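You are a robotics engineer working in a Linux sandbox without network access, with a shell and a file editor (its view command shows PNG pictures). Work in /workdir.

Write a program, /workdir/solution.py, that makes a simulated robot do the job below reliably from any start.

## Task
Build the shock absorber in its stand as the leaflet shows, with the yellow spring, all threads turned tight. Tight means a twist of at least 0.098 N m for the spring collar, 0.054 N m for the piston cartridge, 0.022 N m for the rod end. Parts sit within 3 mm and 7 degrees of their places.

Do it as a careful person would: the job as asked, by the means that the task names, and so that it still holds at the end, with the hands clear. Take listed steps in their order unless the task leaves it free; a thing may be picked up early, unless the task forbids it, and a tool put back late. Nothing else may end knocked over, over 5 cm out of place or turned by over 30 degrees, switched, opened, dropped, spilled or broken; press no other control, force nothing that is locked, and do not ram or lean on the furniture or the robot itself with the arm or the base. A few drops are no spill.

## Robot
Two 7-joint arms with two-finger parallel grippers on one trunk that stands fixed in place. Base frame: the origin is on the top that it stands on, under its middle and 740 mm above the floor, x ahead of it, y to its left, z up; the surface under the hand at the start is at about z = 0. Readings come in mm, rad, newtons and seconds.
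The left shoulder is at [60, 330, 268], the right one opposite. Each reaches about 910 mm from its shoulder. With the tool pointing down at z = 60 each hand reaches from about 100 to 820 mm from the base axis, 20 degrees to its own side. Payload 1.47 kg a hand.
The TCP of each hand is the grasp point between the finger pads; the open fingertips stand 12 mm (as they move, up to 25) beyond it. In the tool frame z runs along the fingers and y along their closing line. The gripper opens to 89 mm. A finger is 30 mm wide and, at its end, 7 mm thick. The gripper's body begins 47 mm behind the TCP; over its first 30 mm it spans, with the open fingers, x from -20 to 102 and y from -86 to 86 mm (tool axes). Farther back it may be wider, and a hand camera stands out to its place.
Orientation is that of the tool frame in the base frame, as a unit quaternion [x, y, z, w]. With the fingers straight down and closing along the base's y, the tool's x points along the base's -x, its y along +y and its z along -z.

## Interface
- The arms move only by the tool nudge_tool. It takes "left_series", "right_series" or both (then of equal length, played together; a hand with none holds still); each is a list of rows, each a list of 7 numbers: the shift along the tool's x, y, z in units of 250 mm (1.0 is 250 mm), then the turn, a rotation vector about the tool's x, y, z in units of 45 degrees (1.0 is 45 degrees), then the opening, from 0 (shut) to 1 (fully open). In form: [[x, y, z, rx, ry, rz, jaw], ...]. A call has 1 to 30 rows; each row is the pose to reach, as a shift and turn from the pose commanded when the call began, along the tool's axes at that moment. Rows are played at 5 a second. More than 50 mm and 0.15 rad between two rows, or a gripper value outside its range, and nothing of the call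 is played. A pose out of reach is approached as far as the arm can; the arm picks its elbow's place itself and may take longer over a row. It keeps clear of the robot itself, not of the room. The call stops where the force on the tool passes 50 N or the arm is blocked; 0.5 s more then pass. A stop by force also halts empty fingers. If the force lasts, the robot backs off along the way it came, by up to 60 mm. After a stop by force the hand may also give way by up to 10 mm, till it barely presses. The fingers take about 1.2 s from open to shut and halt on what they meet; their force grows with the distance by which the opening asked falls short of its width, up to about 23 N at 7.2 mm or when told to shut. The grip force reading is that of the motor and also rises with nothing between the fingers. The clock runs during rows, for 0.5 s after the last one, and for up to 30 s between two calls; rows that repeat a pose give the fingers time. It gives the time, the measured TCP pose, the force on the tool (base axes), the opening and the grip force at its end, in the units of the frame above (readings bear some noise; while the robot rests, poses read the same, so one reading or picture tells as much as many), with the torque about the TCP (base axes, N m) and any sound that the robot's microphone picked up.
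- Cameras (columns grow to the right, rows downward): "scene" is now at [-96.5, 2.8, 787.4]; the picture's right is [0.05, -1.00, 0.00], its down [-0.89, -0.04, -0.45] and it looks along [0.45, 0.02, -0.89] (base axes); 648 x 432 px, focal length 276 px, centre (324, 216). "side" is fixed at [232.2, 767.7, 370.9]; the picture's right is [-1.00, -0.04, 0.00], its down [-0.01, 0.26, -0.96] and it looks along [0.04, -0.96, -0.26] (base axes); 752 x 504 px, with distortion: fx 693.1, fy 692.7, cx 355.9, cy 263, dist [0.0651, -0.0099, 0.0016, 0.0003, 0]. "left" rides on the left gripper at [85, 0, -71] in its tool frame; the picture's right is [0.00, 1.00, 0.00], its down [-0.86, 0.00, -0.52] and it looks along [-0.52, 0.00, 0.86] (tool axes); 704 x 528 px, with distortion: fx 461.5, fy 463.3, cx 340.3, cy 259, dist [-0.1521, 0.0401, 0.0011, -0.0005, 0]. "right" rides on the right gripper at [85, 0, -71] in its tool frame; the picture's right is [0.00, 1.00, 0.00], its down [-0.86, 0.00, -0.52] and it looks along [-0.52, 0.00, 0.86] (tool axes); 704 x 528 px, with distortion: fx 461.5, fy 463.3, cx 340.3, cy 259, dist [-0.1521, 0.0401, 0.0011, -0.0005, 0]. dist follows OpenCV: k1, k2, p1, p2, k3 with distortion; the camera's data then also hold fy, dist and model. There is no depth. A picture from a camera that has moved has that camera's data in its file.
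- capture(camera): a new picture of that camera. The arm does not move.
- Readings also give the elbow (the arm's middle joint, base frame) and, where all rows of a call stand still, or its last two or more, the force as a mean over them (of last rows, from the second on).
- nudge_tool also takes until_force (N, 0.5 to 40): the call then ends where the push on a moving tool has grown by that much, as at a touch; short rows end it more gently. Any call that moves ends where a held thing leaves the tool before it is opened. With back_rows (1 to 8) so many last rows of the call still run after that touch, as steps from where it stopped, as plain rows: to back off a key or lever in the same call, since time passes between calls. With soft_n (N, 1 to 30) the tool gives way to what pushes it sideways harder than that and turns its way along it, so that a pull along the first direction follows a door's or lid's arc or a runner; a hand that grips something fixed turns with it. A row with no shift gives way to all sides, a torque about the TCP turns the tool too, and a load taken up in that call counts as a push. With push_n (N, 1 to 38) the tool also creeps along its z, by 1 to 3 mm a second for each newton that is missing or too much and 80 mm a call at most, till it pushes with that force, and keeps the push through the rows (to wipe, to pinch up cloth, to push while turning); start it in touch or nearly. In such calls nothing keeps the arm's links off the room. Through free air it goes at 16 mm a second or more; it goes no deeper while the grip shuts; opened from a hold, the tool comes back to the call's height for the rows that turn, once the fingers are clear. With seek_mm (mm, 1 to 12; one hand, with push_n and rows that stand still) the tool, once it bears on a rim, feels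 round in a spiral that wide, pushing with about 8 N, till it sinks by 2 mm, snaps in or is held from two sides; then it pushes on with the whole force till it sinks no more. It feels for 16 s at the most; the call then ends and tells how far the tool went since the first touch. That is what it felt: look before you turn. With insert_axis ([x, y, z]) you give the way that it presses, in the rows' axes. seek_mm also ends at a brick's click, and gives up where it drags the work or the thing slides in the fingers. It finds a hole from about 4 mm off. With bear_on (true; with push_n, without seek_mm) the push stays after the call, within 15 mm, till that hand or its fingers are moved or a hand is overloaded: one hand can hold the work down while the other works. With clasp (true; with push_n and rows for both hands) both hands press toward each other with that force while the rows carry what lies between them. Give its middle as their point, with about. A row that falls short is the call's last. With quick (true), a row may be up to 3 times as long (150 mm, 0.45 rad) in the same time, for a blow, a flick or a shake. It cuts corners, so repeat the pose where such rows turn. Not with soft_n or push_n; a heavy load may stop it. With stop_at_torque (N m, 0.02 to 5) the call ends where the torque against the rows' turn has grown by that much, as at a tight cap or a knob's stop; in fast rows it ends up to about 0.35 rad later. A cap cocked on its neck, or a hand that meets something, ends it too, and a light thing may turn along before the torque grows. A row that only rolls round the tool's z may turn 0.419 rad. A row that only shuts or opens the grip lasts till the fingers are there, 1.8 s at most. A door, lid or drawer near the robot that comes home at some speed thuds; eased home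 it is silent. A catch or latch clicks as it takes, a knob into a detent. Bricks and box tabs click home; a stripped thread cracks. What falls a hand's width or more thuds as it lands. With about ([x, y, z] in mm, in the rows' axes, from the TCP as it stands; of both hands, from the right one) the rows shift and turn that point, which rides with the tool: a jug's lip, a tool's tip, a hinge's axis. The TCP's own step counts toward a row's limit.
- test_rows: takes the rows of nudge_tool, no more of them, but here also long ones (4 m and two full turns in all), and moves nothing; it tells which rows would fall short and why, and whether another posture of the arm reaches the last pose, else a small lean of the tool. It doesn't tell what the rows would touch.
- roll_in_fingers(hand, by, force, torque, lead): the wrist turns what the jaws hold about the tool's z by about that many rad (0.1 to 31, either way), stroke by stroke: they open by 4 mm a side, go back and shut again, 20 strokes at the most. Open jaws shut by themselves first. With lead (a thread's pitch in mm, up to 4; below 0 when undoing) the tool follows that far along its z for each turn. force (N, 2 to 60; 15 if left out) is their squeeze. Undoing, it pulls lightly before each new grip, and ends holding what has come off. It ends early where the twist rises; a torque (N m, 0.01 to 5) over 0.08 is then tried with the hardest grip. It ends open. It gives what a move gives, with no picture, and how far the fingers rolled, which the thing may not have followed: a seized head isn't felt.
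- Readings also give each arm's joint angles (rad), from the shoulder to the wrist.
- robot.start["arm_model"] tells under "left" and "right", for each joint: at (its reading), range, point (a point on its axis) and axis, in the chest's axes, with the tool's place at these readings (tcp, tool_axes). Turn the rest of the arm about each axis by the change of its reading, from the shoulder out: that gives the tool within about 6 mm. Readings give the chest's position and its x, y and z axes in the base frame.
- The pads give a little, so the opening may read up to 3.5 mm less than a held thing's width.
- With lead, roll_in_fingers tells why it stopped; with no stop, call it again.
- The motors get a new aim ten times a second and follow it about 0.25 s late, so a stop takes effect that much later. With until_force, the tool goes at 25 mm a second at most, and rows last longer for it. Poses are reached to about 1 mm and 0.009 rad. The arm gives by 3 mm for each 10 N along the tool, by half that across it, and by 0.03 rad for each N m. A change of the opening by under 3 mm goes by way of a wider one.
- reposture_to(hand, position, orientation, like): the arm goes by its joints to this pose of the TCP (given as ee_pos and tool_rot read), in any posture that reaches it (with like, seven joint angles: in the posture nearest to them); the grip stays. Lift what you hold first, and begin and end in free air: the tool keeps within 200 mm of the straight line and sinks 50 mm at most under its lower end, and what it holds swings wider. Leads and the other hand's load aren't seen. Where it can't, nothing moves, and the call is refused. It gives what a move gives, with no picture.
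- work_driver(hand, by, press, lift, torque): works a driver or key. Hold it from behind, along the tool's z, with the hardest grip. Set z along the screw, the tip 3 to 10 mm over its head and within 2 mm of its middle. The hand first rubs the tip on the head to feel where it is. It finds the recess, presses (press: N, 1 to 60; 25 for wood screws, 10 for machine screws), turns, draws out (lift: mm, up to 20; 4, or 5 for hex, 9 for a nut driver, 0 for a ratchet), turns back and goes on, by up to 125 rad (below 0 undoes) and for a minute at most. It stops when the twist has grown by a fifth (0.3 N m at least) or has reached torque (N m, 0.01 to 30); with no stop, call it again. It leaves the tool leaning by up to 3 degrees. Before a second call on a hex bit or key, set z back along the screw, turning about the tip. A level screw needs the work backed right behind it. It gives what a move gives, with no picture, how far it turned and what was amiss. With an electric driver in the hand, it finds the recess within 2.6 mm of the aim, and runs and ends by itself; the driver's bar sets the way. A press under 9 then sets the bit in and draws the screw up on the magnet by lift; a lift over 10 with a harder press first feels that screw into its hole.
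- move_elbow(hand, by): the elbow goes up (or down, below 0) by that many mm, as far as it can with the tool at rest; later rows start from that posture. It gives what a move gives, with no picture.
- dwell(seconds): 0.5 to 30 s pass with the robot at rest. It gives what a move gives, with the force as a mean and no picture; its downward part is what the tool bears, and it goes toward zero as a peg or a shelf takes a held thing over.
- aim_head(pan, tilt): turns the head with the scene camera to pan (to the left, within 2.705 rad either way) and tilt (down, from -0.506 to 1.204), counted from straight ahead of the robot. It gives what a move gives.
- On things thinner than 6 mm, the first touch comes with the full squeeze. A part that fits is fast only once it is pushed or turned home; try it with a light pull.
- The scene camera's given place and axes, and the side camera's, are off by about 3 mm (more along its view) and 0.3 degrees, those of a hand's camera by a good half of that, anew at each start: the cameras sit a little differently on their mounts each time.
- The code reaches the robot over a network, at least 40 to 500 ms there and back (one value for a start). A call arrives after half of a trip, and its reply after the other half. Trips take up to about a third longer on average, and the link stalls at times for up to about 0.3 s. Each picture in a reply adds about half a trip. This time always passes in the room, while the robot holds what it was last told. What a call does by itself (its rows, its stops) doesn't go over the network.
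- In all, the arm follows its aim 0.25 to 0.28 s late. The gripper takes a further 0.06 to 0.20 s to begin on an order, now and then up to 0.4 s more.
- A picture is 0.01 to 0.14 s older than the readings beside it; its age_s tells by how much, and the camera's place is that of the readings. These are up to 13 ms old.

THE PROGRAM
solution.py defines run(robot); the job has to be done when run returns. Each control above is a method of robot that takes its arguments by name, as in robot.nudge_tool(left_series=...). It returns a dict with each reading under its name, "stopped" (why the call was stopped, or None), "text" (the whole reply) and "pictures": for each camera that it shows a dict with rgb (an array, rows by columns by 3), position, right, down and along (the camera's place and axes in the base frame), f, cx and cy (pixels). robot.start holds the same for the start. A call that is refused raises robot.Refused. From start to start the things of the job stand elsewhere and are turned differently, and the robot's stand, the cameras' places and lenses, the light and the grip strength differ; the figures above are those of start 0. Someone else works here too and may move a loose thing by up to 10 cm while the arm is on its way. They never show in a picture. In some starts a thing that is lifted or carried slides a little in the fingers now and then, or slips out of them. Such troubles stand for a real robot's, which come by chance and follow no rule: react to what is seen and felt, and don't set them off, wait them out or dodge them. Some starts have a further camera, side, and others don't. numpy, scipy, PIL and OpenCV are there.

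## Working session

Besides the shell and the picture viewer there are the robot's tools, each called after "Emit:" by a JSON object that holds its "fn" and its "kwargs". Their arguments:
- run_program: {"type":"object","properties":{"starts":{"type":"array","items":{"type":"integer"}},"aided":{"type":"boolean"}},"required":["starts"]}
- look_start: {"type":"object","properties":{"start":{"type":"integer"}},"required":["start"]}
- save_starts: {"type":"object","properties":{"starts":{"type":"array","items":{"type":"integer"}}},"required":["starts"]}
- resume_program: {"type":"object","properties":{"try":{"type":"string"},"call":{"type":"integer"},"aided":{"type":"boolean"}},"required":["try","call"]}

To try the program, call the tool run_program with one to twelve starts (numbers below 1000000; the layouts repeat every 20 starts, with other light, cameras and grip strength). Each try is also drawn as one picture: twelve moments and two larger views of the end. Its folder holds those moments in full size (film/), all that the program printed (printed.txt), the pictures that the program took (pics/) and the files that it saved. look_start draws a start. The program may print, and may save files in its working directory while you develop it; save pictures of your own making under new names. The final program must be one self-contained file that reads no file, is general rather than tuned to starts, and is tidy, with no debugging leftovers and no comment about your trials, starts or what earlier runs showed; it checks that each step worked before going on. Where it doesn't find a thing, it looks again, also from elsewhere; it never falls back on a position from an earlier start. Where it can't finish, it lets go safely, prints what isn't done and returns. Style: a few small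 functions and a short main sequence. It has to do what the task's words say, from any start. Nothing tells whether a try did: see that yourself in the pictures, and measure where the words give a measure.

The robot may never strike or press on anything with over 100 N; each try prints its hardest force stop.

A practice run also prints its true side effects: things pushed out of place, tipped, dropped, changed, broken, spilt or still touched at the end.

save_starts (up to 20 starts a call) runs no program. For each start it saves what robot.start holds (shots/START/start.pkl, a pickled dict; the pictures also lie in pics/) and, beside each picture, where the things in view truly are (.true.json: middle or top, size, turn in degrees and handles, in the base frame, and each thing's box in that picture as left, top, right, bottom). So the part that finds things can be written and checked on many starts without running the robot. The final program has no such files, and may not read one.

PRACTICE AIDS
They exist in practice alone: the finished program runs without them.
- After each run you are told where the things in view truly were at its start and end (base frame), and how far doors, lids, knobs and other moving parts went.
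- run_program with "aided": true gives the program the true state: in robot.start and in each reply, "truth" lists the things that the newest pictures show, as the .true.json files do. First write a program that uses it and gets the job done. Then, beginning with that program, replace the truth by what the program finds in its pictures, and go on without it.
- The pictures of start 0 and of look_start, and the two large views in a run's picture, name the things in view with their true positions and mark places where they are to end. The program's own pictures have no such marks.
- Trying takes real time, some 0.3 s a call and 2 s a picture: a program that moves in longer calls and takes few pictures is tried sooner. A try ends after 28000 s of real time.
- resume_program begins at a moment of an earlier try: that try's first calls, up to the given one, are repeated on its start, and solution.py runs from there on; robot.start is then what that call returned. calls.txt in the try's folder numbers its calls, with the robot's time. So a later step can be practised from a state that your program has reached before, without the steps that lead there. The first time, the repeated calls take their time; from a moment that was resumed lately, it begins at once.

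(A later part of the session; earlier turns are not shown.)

```bash
cd /workdir; ls; ls src dev; wc -l src/*.py
```

```text
__pycache__
build.sh
dev
pics
runs
shots
solution.py
src
start0
dev:
all.py
base.py
dims.py
fake.py
harness.py
layouts.py
m.png
m2.png
mkstate.py
mont.py
prep.py
replay.py
show.py
state.py
t1.py
t10.py
t11.py
t2.py
t3.py
t4.py
t5.py
t6.py
t7.py
t8.py
t9.py
tk.py
vis.py
x_dims.py
x_gather.py

src:
a_geometry.py
b_arm.py
c_view.py
d_fit.py
d_parts.py
e_cell.py
   95 src/a_geometry.py
  203 src/b_arm.py
  149 src/c_view.py
  103 src/d_fit.py
   29 src/d_parts.py
  169 src/e_cell.py
  748 total
```

```bash
cd /workdir; cat src/a_geometry.py src/b_arm.py
```

```text
"""Builds the shock absorber in its stand as the leaflet shows.

Lengths are in mm. A pose is a 4 x 4 matrix in the base frame. A part's own z axis points from its foot,
which is its origin, to the end that is up in the finished shock absorber.
"""
from collections import namedtuple
from contextlib import suppress
from functools import cached_property, lru_cache

import cv2
import numpy as np
from scipy.ndimage import gaussian_filter1d
from scipy.optimize import least_squares
from scipy.spatial.transform import Rotation


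class Trouble(Exception):
    """A step did not work out; it may be tried again."""


# ---------------------------------------------------------------- geometry

def shift(*xyz):
    pose = np.eye(4)
    pose[:3, 3] = np.hstack(xyz)
    return pose


def turn(axes, *degrees):
    """Turns about the moving axes, e.g. turn("zy", 90, 10)."""
    pose = np.eye(4)
    pose[:3, :3] = Rotation.from_euler(axes.upper(), np.squeeze(degrees), degrees=True).as_matrix()
    return pose


def swing(rotvec):
    pose = np.eye(4)
    pose[:3, :3] = Rotation.from_rotvec(rotvec).as_matrix()
    return pose


def along(origin, axis):
    """The pose at origin whose z lies along axis, with the least turn from upright."""
    x, y, z = axis / np.linalg.norm(axis)
    bearing = np.degrees(np.arctan2(y, x))
    return shift(origin) @ turn("zyz", bearing, np.degrees(np.arccos(np.clip(z, -1, 1))), -bearing)


def apply(pose, points):
    return np.asarray(points, float) @ pose[:3, :3].T + pose[:3, 3]


def angle(a, b):
    return np.degrees(np.arctan2(np.linalg.norm(np.cross(a, b)), np.dot(a, b)))


def grid(*ranges):
    return np.stack(np.meshgrid(*ranges, indexing="ij"), -1).reshape(-1, len(ranges)).astype(float)


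def box(pose, low, high):
    """A solid, as a function that gives the distance of points from it."""
    back, middle, half = np.linalg.inv(pose), np.add(low, high) / 2, np.subtract(high, low) / 2

    def distance(points):
        d = np.abs(apply(back, points) - middle) - half
        return np.linalg.norm(np.maximum(d, 0), axis=-1) + np.minimum(d.max(-1), 0)
    return distance


def cylinder(pose, radius, low, high, bore=0.0):
    back = np.linalg.inv(pose)

    def distance(points):
        p = apply(back, points)
        reach = np.hypot(p[..., 0], p[..., 1])
        out = np.maximum(reach - radius, bore - reach) if bore else reach - radius
        over = np.abs(p[..., 2] - (low + high) / 2) - (high - low) / 2
        return np.hypot(np.maximum(out, 0), np.maximum(over, 0)) + np.minimum(np.maximum(out, over), 0)
    return distance


def balls(centres, radii):
    return lambda points: (np.linalg.norm(points[..., None, :] - centres, axis=-1) - radii).min(-1)


def gap(solids, points, radii=0.0):
    """The least distance of the points (the last axis but one) from the solids."""
    return np.min([(solid(points) - radii).min(-1) for solid in solids], axis=0)


inv = np.linalg.inv
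UP = np.array([0.0, 0.0, 1.0])
DOWN = turn("y", 180)


# ---------------------------------------------------------------- the arms

FULL_OPENING = 89.0
CAMERA_MOUNT = shift(85.3, 0, -70.7) @ turn("yz", -31.1, 90)


def fingertip(opening):
    """How far the fingertips stand beyond the TCP."""
    return np.interp(opening, [0, 13, 24, 31, 45, 62, 89], [24.2, 25.0, 25.1, 24.7, 23.5, 20.7, 12.0])


def gripper_boxes(opening):
    """The gripper as boxes in the tool frame; the two pads come first."""
    y, z = opening / 2, fingertip(opening)
    finger = [((-15, y, z - 39), (15, y + 7, z)), ((-10, y + 7, z - 39), (10, y + 13, z - 9)),
              ((-15, y - 3, z - 70), (15, y + 21, z - 36)), ((-7, 30, -90), (7, 53 + 0.39 * opening, z - 55))]
    boxes = []
    for (x0, y0, z0), (x1, y1, z1) in finger:
        boxes += [((x0, y0, z0), (x1, y1, z1)), ((x0, -y1, z0), (x1, -y0, z1))]
    return boxes + [((-24, -52, -100), (33, 52, -47)), ((-38, -52, -185), (38, 52, -100)),
                    ((-57, -25, -120), (-24, 25, -80)), ((76, -15, -100), (112, 15, -64)), ((38, -6, -128), (80, 6, -88))]


@lru_cache(None)
def gripper_points(opening):
    """Points on the edges and faces of the gripper, in the tool frame."""
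    points = []
    for index, (low, high) in enumerate(gripper_boxes(opening)):
        step = 6 if index < 4 else 16
        cloud = grid(*[np.linspace(a, b, int(np.ceil((b - a) / step)) + 1) for a, b in zip(low, high)])
        points.append(cloud[(np.isclose(cloud, low) | np.isclose(cloud, high)).any(1)])
    return np.vstack(points)


class Arm:
    """One arm: its readings, its kinematics and its plain moves."""

    def __init__(self, cell, side):
        self.cell, self.side = cell, side
        self.sign = 1 if side == "left" else -1
        model = cell.robot.start["arm_model"][side]
        chest = np.array(cell.reply["chest position"])
        self.zero, self.limits = np.array(model["at"]), np.array(model["range"])
        self.axes, self.pivots = np.array(model["axis"]), np.array(model["point"]) + chest
        self.home = shift(np.array(model["tcp"]) + chest)
        self.home[:3, :3] = np.array(model["tool_axes"]).T
        self.aim = self.pose
        self.opening = min(self.read("grip_width"), FULL_OPENING)
        self.mount = CAMERA_MOUNT
        self.load = self.hold = None
        self.rest = shift(340, self.sign * 380, 400) @ turn("z", self.sign * 90) @ DOWN

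    def read(self, name):
        return np.array(self.cell.reply[f"{self.side}_{name}"], float)[()]

    @property
    def pose(self):
        return shift(self.read("ee_pos")) @ swing(Rotation.from_quat(self.read("tool_rot")).as_rotvec())

    @property
    def joints(self):
        return self.read("joint angles")

    def chain(self, joints):
        """For each row of joint angles: the joints' places, their axes and the tool's pose."""
        rot, pos = np.tile(np.eye(3), (len(joints), 1, 1)), np.zeros((len(joints), 3))
        pivots, axes = [], []
        for change, axis, pivot in zip((joints - self.zero).T, self.axes, self.pivots):
            pivots.append(rot @ pivot + pos)
            axes.append(rot @ axis)
            rot = rot @ Rotation.from_rotvec(change[:, None] * axis).as_matrix()
            pos = pivots[-1] - rot @ pivot
        moved = np.tile(np.eye(4), (len(joints), 1, 1))
        moved[:, :3, :3], moved[:, :3, 3] = rot, pos
        return np.stack(pivots, 1), np.stack(axes, 1), moved @ self.home

    def links(self, joints):
        """Balls that cover the links from the upper arm to the wrist: centres and radii."""
        p, _, _ = self.chain(joints)
        spots = [(1, 2, 0.5, 65), (1, 2, 1, 75), (3, 4, 0, 90), (3, 4, 0.3, 75), (3, 4, 0.55, 55),
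                 (3, 4, 0.8, 60), (3, 4, 1, 70), (4, 6, 0.6, 50)]
        return np.stack([p[:, a] + t * (p[:, b] - p[:, a]) for a, b, t, _ in spots], 1), np.array([s[3] for s in spots])

    def strain(self, joints):
        """How awkward postures are, and the slope of that: elbow out of its plane, joints near their ends."""
        weights = np.array([0, 0, 1.0, 0, 0.05, 0, 0.03])
        over = joints - np.clip(joints, self.limits[:, 0] + 0.3, self.limits[:, 1] - 0.3)
        return (weights * joints ** 2 + 12 * over ** 2).sum(-1), 2 * (weights * joints + 12 * over)

    def refine(self, poses, joints, ease=0.25, rounds=40):
        """Joint angles near the given ones that reach the poses, and whether they do."""
        for count in range(rounds):
            pivots, axes, tool = self.chain(joints)
            twist = Rotation.from_matrix(poses[:, :3, :3] @ tool[:, :3, :3].transpose(0, 2, 1)).as_rotvec()
            miss = np.hstack([(poses - tool)[:, :3, 3] / 300, twist])
            jac = np.concatenate([np.cross(axes, tool[:, None, :3, 3] - pivots) / 300, axes], 2)
            relax = -np.clip(ease * self.strain(joints)[1], -0.15, 0.15) * (count < rounds - 6)
            rest = miss - np.einsum("nj,njk->nk", relax, jac)
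            step = relax + (jac @ np.linalg.solve(jac.transpose(0, 2, 1) @ jac + 2e-3 * np.eye(6), rest[..., None]))[..., 0]
            step /= np.maximum(1, np.abs(step).max(1, keepdims=True) / 0.5)
            joints = np.clip(joints + step, self.limits[:, 0] + 0.03, self.limits[:, 1] - 0.03)
        return joints, np.linalg.norm(miss, axis=1) < 0.004

    def postures(self, poses):
        """The easiest posture for each pose, and its strain (infinite where the pose is out of reach)."""
        poses = np.reshape(poses, (-1, 4, 4))
        wrist = (poses @ [0, 0, -245, 1])[:, :3] - self.pivots[0]
        seeds = np.tile([0, -0.3, 0, 2.3, 0, 1.1, 0], (3, len(poses), 1))
        seeds[:, :, 0] = -self.sign * np.arctan2(wrist[:, 1], wrist[:, 0])
        seeds[:, :, 6] = [[-2], [0], [2]]
        joints, reached = self.refine(np.tile(poses, (3, 1, 1)), seeds.reshape(-1, 7))
        strain = np.where(reached, self.strain(joints)[0], np.inf).reshape(3, -1)
        best = strain.argmin(0)
        return joints.reshape(3, -1, 7)[best, np.arange(len(poses))], strain.min(0)

    def slide(self, pose, step=45.0, **options):
        """Moves the tool along a straight line; tells whether it got to the end without a stop."""
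        change = inv(self.aim) @ pose
        way, twist = change[:3, 3], Rotation.from_matrix(change[:3, :3]).as_rotvec()
        count = int(np.clip(max(np.linalg.norm(way) / step, np.linalg.norm(twist) / 0.14) + 0.999, 1, 29))
        rows = [[*(way * k / count / 250), *(twist * k / count / (np.pi / 4)), float(self.opening / FULL_OPENING)]
                for k in [*range(1, count + 1), count]]
        reply = self.cell.call("nudge_tool", **{self.side + "_series": np.array(rows).tolist()}, **options)
        free = not reply["stopped"] and np.linalg.norm((self.pose - pose)[:3, 3]) < 6
        self.aim = pose if free and "push_n" not in options else self.pose
        return free

    def settle(self, pose, within=0.5, tries=6):
        """Corrects the aim till the measured place, across the tool, is that near to the pose."""
        for _ in range(tries):
            miss = (pose - self.pose)[:3, 3]
            deep = miss @ pose[:3, 2]
            if np.linalg.norm(miss - deep * pose[:3, 2]) < within and abs(deep) < 2 * within:
                return
            self.slide(shift(0.7 * miss) @ self.aim, until_force=8)

    def grip(self, opening):
        """Sets the fingers; gives the width that they reach."""
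        self.opening = min(opening, FULL_OPENING)
        self.slide(self.aim)
        return float(self.read("grip_width"))

    def solids(self):
        """The room that the arm and its hand take up."""
        centres, radii = self.links(self.joints[None])
        return [balls(centres[0], radii)] + [box(self.pose, *corners) for corners in gripper_boxes(self.opening)]

    def room(self, joints, solids):
        """How far the arm, the hand and its load stay from the solids in these postures."""
        points = gripper_points(round(self.opening))[::2]
        if self.load:
            points = np.vstack([points, apply(self.hold, self.load.cloud)])
        tools = self.chain(joints)[2]
        points = points @ tools[:, :3, :3].transpose(0, 2, 1) + tools[:, None, :3, 3]
        return np.minimum(gap(solids + self.cell.shoulders, points), gap(solids, *self.links(joints)) - 10)

    def route(self, pose, way):
        """The stations (pose, posture) of that way to the pose, or None if it does not keep clear of everything.

        The way counts its stations: 0 here, 1 above here, 2 the place of rest, 3 above the pose, 4 the pose.
        """
        def raised(low):
            return shift(0, 0, max(30, 260 - low[2, 3])) @ low

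        solids = self.cell.solids(self)
        poses = [self.pose, raised(self.pose), self.rest, raised(pose), pose]
        joints, strain = self.postures(poses)
        joints[0], strain[0] = self.joints, 0
        joints[[1, 3]], reached = self.refine(np.array(poses)[[1, 3]], joints[[0, 4]])
        strain[[1, 3]] = np.where(reached, 0, np.inf)
        joints[2, 6] = (joints[0, 6] + joints[4, 6]) / 2
        poses[2] = self.chain(joints[2:3])[2][0]
        needed = np.minimum(self.room(joints, solids) - 3, 15)
        needed[1:4] = 15
        if needed[4] < 0 or not np.isfinite(strain[list(way)]).all():
            return None
        for a, b in zip(way, way[1:]):
            count = int(np.abs(joints[b] - joints[a])[:6].max() / 0.04 + abs(joints[b, 6] - joints[a, 6]) / 0.2) + 4
            if self.room(np.linspace(joints[a], joints[b], count), solids).min() < min(needed[a], needed[b]):
                return None
        return [(poses[k], joints[k]) for k in way[1:]]

    def swing_to(self, pose, joints):
        """Goes there by the joints; tells whether the robot did so."""
        with suppress(Trouble):
            self.cell.call("reposture_to", hand=self.side, position=pose[:3, 3].tolist(), like=joints.tolist(),
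                           orientation=Rotation.from_matrix(pose[:3, :3]).as_quat().tolist())
        arrived = np.linalg.norm((self.pose - pose)[:3, 3]) < 8 and np.abs(self.pose - pose)[:3, :3].max() < 0.05
        self.aim = pose if arrived else self.pose
        return arrived

    def go(self, pose):
        """Takes the tool to the pose through free air."""
        for way in [(0, 4), (0, 1, 4), (0, 3, 4), (0, 1, 3, 4), (0, 2, 4), (0, 1, 2, 4), (0, 2, 3, 4), (0, 1, 2, 3, 4)]:
            route = self.route(pose, way)
            if route and all(self.swing_to(*station) for station in route):
                return
        raise Trouble(f"the {self.side} arm found no way to its place")

    def park(self):
        if np.abs(self.aim - self.rest).max() > 0.1:
            self.go(self.rest)
```

```bash
cd /workdir; cat src/c_view.py src/d_fit.py src/d_parts.py
```

```text
# ---------------------------------------------------------------- pictures

class View:
    """A picture and the camera that took it."""

    def __init__(self, picture, arm=None):
        self.rgb = picture["rgb"].astype(np.float32)
        self.focal = np.array([picture["f"], picture.get("fy", picture["f"])])
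        self.centre = np.array([picture["cx"], picture["cy"]])
        self.dist = np.array(picture.get("dist", np.zeros(5)), float)
        self.arm = arm
        if arm:
            self.tool, self.opening = arm.pose, float(arm.read("grip_width"))
            self.fingers = self.outline(apply(self.tool, grid(*zip(*b))) for b in gripper_boxes(self.opening)[:6])
            self.other_hand = arm.cell.other(arm).solids()
        else:
            self.given = shift(picture["position"])
            self.given[:3, :3] = np.transpose([picture["right"], picture["down"], picture["along"]])
            self.fingers = np.zeros(self.rgb.shape[:2], np.float32)

    @property
    def pose(self):
        return self.tool @ self.arm.mount if self.arm else self.given

    def project(self, points, pose=None):
        pose = self.pose if pose is None else pose
        p = (points - pose[:3, 3]) @ pose[:3, :3]
        x, y = np.moveaxis(np.clip(p[..., :2] / np.maximum(p[..., 2:], 1), -1.5, 1.5), -1, 0)
        k1, k2, p1, p2, k3 = self.dist
        r = x * x + y * y
        bend = 1 + r * (k1 + r * (k2 + r * k3))
        flat = [x * bend + 2 * p1 * x * y + p2 * (r + 2 * x * x), y * bend + 2 * p2 * x * y + p1 * (r + 2 * y * y)]
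        return np.stack(flat, -1) * self.focal + self.centre

    def rays(self, pixels):
        matrix = np.array([[self.focal[0], 0, self.centre[0]], [0, self.focal[1], self.centre[1]], [0, 0, 1]])
        flat = cv2.undistortPoints(np.reshape(pixels, (-1, 1, 2)).astype(float), matrix, self.dist)[:, 0]
        rays = np.c_[flat, np.ones(len(flat))] @ self.pose[:3, :3].T
        return rays / np.linalg.norm(rays, axis=1, keepdims=True)

    def on_level(self, pixels, height):
        """Where the pixels' rays meet the level plane at that height."""
        rays, eye = self.rays(pixels), self.pose[:3, 3]
        return eye + rays * ((height - eye[2]) / np.minimum(rays[:, 2], -0.02))[:, None]

    def outline(self, clouds):
        """A mask of the pixels that the convex hulls of the point clouds cover."""
        mask = np.zeros(self.rgb.shape[:2], np.uint8)
        for cloud in clouds:
            cv2.fillConvexPoly(mask, cv2.convexHull(np.int32(self.project(cloud) * 8)), 1, shift=3)
        return mask.astype(np.float32)

    def sample(self, image, points):
        """The image's values at the points; NaN outside of the picture."""
        return read_pixels(image, self.project(points))

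    def sees(self, points, solids):
        """Which of the points lie in the picture, hidden neither by a hand nor by the solids."""
        seen = self.sample(self.fingers, points) == 0
        ways = self.pose[:3, 3] - points
        lengths = np.linalg.norm(ways, axis=1)
        middle = points.mean(0)
        sight = np.linspace(middle, self.pose[:3, 3], 60)
        reach = np.linalg.norm(points - middle, axis=1).max() + 5
        near = [solid for solid in [*solids, *self.other_hand] if solid(sight).min() < reach]
        gone, pending = np.full(len(points), 0.5), np.flatnonzero(seen)
        while near and len(pending):
            room = gap(near, (points + ways * (gone / lengths)[:, None])[pending, None])
            seen[pending[room < -0.1]] = False
            gone[pending] += np.maximum(room, 0.5 + 0.04 * gone[pending])
            pending = pending[seen[pending] & (gone[pending] < lengths[pending])]
        return seen

    @cached_property
    def slopes(self):
        return image_slopes(np.log(self.rgb + 25))


def read_pixels(image, pixels):
    flat = np.float32(pixels).reshape(-1, 2)
    padded = np.resize(flat, (len(flat) // 1000 + 1, 1000, 2))
    values = cv2.remap(image, padded, None, cv2.INTER_LINEAR, borderValue=[np.nan] * 4)
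    return values.reshape(-1, *image.shape[2:])[:len(flat)].reshape(*pixels.shape[:-1], *image.shape[2:])


def image_slopes(image):
    """How fast each channel changes from column to column, and from row to row."""
    soft = cv2.GaussianBlur(image, (0, 0), 0.6)
    return [np.atleast_3d(cv2.Scharr(soft, cv2.CV_32F, *way) / 32) for way in ((1, 0), (0, 1))]


def warmth(rgb):
    """High on the wooden top, low on the board's mat and on paper, whatever the brightness."""
    soft = cv2.GaussianBlur(rgb, (0, 0), 0.8) + 4
    return np.log(soft[..., 0] / soft[..., 2])


def level_pose(x, y, degrees):
    return shift(x, y, 0) @ turn("z", degrees)


def find_outline(views, inner, outer, guess, spans, steps):
    """The level pose (x, y, turn) at which the points inner look cool and the points outer look like wood."""
    maps = [np.where(view.fingers > 0, np.nan, warmth(view.rgb)) for view in views]
    points = np.stack([inner, outer])
    best = np.array(guess, float)
    for step in steps:
        trials = best + grid(*[np.arange(-s, s + 1e-6, d) for s, d in zip(spans, step)])
        scores = []
        for chunk in np.array_split(trials, len(trials) // 400 + 1):
            turned = np.einsum("nij,abj->nabi", Rotation.from_euler("z", chunk[:, 2:], degrees=True).as_matrix(), points)
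            turned[..., :2] += chunk[:, None, None, :2]
            steps_up = [np.diff(view.sample(image, turned), axis=1)[:, 0] for view, image in zip(views, maps)]
            scores.append(np.nan_to_num(np.clip(steps_up, -0.7, 0.7)).mean((0, 2)))
        scores = np.hstack(scores)
        best, spans = trials[scores.argmax()], np.array(step) * 1.5
    return best, scores.max()


def find_board(view):
    """The board's pose (its middle, on the top) from a picture of the whole top."""
    def rim(grow):
        x, y = 96 + grow, 236 + grow
        return np.vstack([grid([-x, x], np.linspace(-220, 220, 23), [BOARD_TOP]), grid(np.linspace(-80, 80, 12), [-y, y], [BOARD_TOP])])
    rough, _ = find_outline([view], rim(-14), rim(18), (330, 0, 0), (220, 300, 30), [(14, 14, 5)])
    best, score = find_outline([view], rim(-4), rim(4), rough, (15, 15, 5), [(3, 3, 1), (0.7, 0.7, 0.2)])
    return level_pose(*best) if score > 0.2 else None


def leaflet_point(across, up):
    return np.stack(np.broadcast_arrays(up * np.cos(LEAFLET_SLOPE), across, up * np.sin(LEAFLET_SLOPE)), -1)


def find_leaflet(view, board):
    """The leaflet's pose (the middle of its lower edge); it stands behind the board."""
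    def rim(grow):
        ups = np.linspace(15, 150, 10)
        return np.vstack([leaflet_point(np.linspace(-195, 195, 24), -grow),
                          leaflet_point(210 + grow, ups), leaflet_point(-210 - grow, ups)])
    x, y = apply(board, [200, 0, 0])[:2]
    rough, _ = find_outline([view], rim(-12), rim(12), (x, y, 0), (90, 200, 30), [(10, 10, 3)])
    best, score = find_outline([view], rim(-4), rim(5), rough, (15, 15, 4), [(3, 3, 1), (1, 1, 0.3)])
    return level_pose(*best) if score > 0.2 else None


BOARD_TOP = 9.0
LEAFLET_SLOPE = np.radians(54)



# ---------------------------------------------------------------- fitting shapes to pictures

Piece = namedtuple("Piece", "radius low high bore frame", defaults=(0.0, np.eye(4)))


def circle(radius, height):
    """Points on a level circle, and its tangents there."""
    angles = np.linspace(0, 2 * np.pi, int(4 * radius) + 6, endpoint=False)
    cos, sin = np.cos(angles), np.sin(angles)
    return np.c_[radius * cos, radius * sin, height + 0 * cos], np.c_[-sin, cos, 0 * cos]


def line(start, end):
    way = np.subtract(end, start)
    count = int(np.linalg.norm(way) / 1.3) + 1
    return start + np.outer((np.arange(count) + 0.5) / count, way), np.tile(way / np.linalg.norm(way), (count, 1))


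def joined(curves):
    return [np.vstack(column) for column in zip(*curves)]


class Shape:
    """A rigid thing made of round pieces."""

    def __init__(self, pieces):
        self.pieces = pieces

    def solids(self, pose):
        return [cylinder(pose @ piece.frame, *piece[:4]) for piece in self.pieces]

    def contour(self, eye):
        """The rims and side lines that an eye at that place may see: points and tangents."""
        curves = []
        for radius, low, high, bore, frame in self.pieces:
            x, y, _ = apply(inv(frame), eye)
            own = [circle(r, z) for r in (radius, bore) if r for z in (low, high)]
            for side in np.arctan2(y, x) + np.array([-1, 1]) * np.arccos(min(radius / np.hypot(x, y), 1)):
                own.append(line(*grid([radius * np.cos(side)], [radius * np.sin(side)], [low, high])))
            curves += [(apply(frame, points), tangents @ frame[:3, :3].T) for points, tangents in own]
        return joined(curves)

    def slopes(self, view, pose):
        return view.slopes


def edge_profiles(shape, pose, view, frame, others, reach):
    """Across each visible point of the contour: where edges lie (in half pixels), and how far it moves with the shape."""
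    points, tangents = shape.contour(apply(inv(pose), view.pose[:3, 3]))
    points, tangents = apply(pose, points), tangents @ pose[:3, :3].T
    pixels = view.project(points)
    ahead = view.project(points + tangents) - pixels
    length = np.linalg.norm(ahead, axis=1)
    keep = view.sees(points, [*shape.solids(pose), *others]) & (length > 0.15 * length.max())
    points, pixels, ahead = points[keep], pixels[keep], ahead[keep] / length[keep, None]
    across = ahead[:, ::-1] * [-1, 1]
    axes = frame[:3, :3].T
    moves = [0.1 * axis for axis in axes] + [np.radians(0.1) * np.cross(axis, points - frame[:3, 3]) for axis in axes]
    gains = np.stack([20 * ((view.project(points + move) - pixels) * across).sum(1) for move in moves], 1)

    spots = pixels[:, None] + np.arange(-reach, reach + 1)[:, None] / 2 * across[:, None]
    spots = spots + np.array([-1.2, 0, 1.2])[:, None, None, None] * ahead[:, None]
    dx, dy = [np.nan_to_num(read_pixels(slope, spots)).mean(0) for slope in shape.slopes(view, pose)]
    steep, sideways = [np.sqrt(((dx * way[:, 0, None, None] + dy * way[:, 1, None, None]) ** 2).mean(-1)) for way in (across, ahead)]
    peak = (steep > np.roll(steep, 1, 1)) & (steep >= np.roll(steep, -1, 1)) & (steep > 2 * sideways)
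    peak[:, [0, -1]] = False
    return peak * steep ** 2 / (steep ** 2 + 0.03 ** 2), gains


def climb(edges, gains, changes, prior, widths):
    """Pulls each trial change of pose onto the nearest edges; gives the best one and the share of the contour on edges."""
    ticks = np.arange(edges.shape[1]) - edges.shape[1] // 2
    rows = np.arange(len(edges))
    for width in widths:
        mass, moment = [gaussian_filter1d(e, width, mode="constant") * width * 2.5 for e in (edges, edges * ticks)]
        for _ in range(3):
            moved = changes @ gains.T
            columns = np.clip(np.rint(moved).astype(int), ticks[0], ticks[-1]) - ticks[0]
            weights = np.minimum(mass[rows, columns], 1)
            aims = moment[rows, columns] / (mass[rows, columns] + 1e-6) + moved - ticks[columns]
            pulls = weights[:, None] * gains.T / (4 * width) ** 2
            changes = np.linalg.solve(pulls @ gains + np.diag(prior[1]), pulls @ aims[..., None] + (prior[0] * prior[1])[:, None])[..., 0]
    best = np.argmax(weights.sum(1) - 2 * ((changes - prior[0]) ** 2 @ prior[1]))
    return changes[best], weights[best].mean()


def fit(shape, pose, views, frame, spread, others=()):
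    """The pose near the given one at which the shape's contour lies on edges, and the share of it that does.

    spread tells how far off the pose may be, along and about the axes of the frame (mm and degrees).
    """
    spread, total = np.maximum(spread, 1e-3), np.zeros(6)
    for trials, reach, widths in [(60, 48, (5, 3, 2)), (1, 10, (2, 1.5))]:
        edges, gains = joined(edge_profiles(shape, pose, view, frame, others, reach) for view in views)
        if len(edges) < 20:
            return pose, 0.0
        changes = np.random.default_rng(0).normal(size=(trials, 6)) * spread * (np.arange(trials) > 0)[:, None]
        change, share = climb(edges, gains, changes, (-total, spread ** -2.0), widths)
        motion = frame @ shift(change[:3]) @ swing(np.radians(change[3:])) @ inv(frame)
        pose, frame, total = motion @ pose, motion @ frame, total + change
    return pose, share


# ---------------------------------------------------------------- the parts

class Part(Shape):
    """A part of the shock absorber; its pose is None while it is not known."""

    def __init__(self, name, length, pieces):
        super().__init__(pieces)
        self.name, self.length = name, length
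        self.pose = None
        self.cloud = np.vstack([apply(piece.frame, circle(piece.radius, z)[0][::3]) for piece in pieces
                                for z in np.linspace(piece.low, piece.high, int((piece.high - piece.low) / 8) + 2)])

    def solids(self, pose=None):
        return super().solids(self.pose if pose is None else pose)


def make_parts():
    crosswise = turn("y", 90)
    return [
        Part("shock body", 76, [Piece(6, -3.35, 3.35, 0, shift(0, 0, 6.6) @ crosswise), Piece(11.7, 15.5, 25.6), Piece(9.1, 25.6, 76, 7.9)]),
        Part("spring collar", 8, [Piece(14.2, 0.15, 7.85, 9.9)]),
        Part("piston cartridge", 67, [Piece(7.45, 0.6, 3.5), Piece(1.9, 3.5, 12), Piece(7.4, 12, 15.9), Piece(9.9, 15.9, 27.9), Piece(1.9, 27.9, 66)]),
        Part("bump stop", 10, [Piece(6.9, 0.4, 9.6, 2.25)]),
        Part("yellow spring", 78, [Piece(13, 0, 78)]),
        Part("spring cup", 11, [Piece(10.75, 0.8, 4.7, 2.3), Piece(13.9, 4.7, 10.6, 2.3)]),
        Part("rod end", 26, [Piece(5.3, 0.3, 12.1, 2.5), Piece(7.25, -3.45, 3.45, 2.9, shift(0, 0, 18.1) @ crosswise)]),
    ]
```

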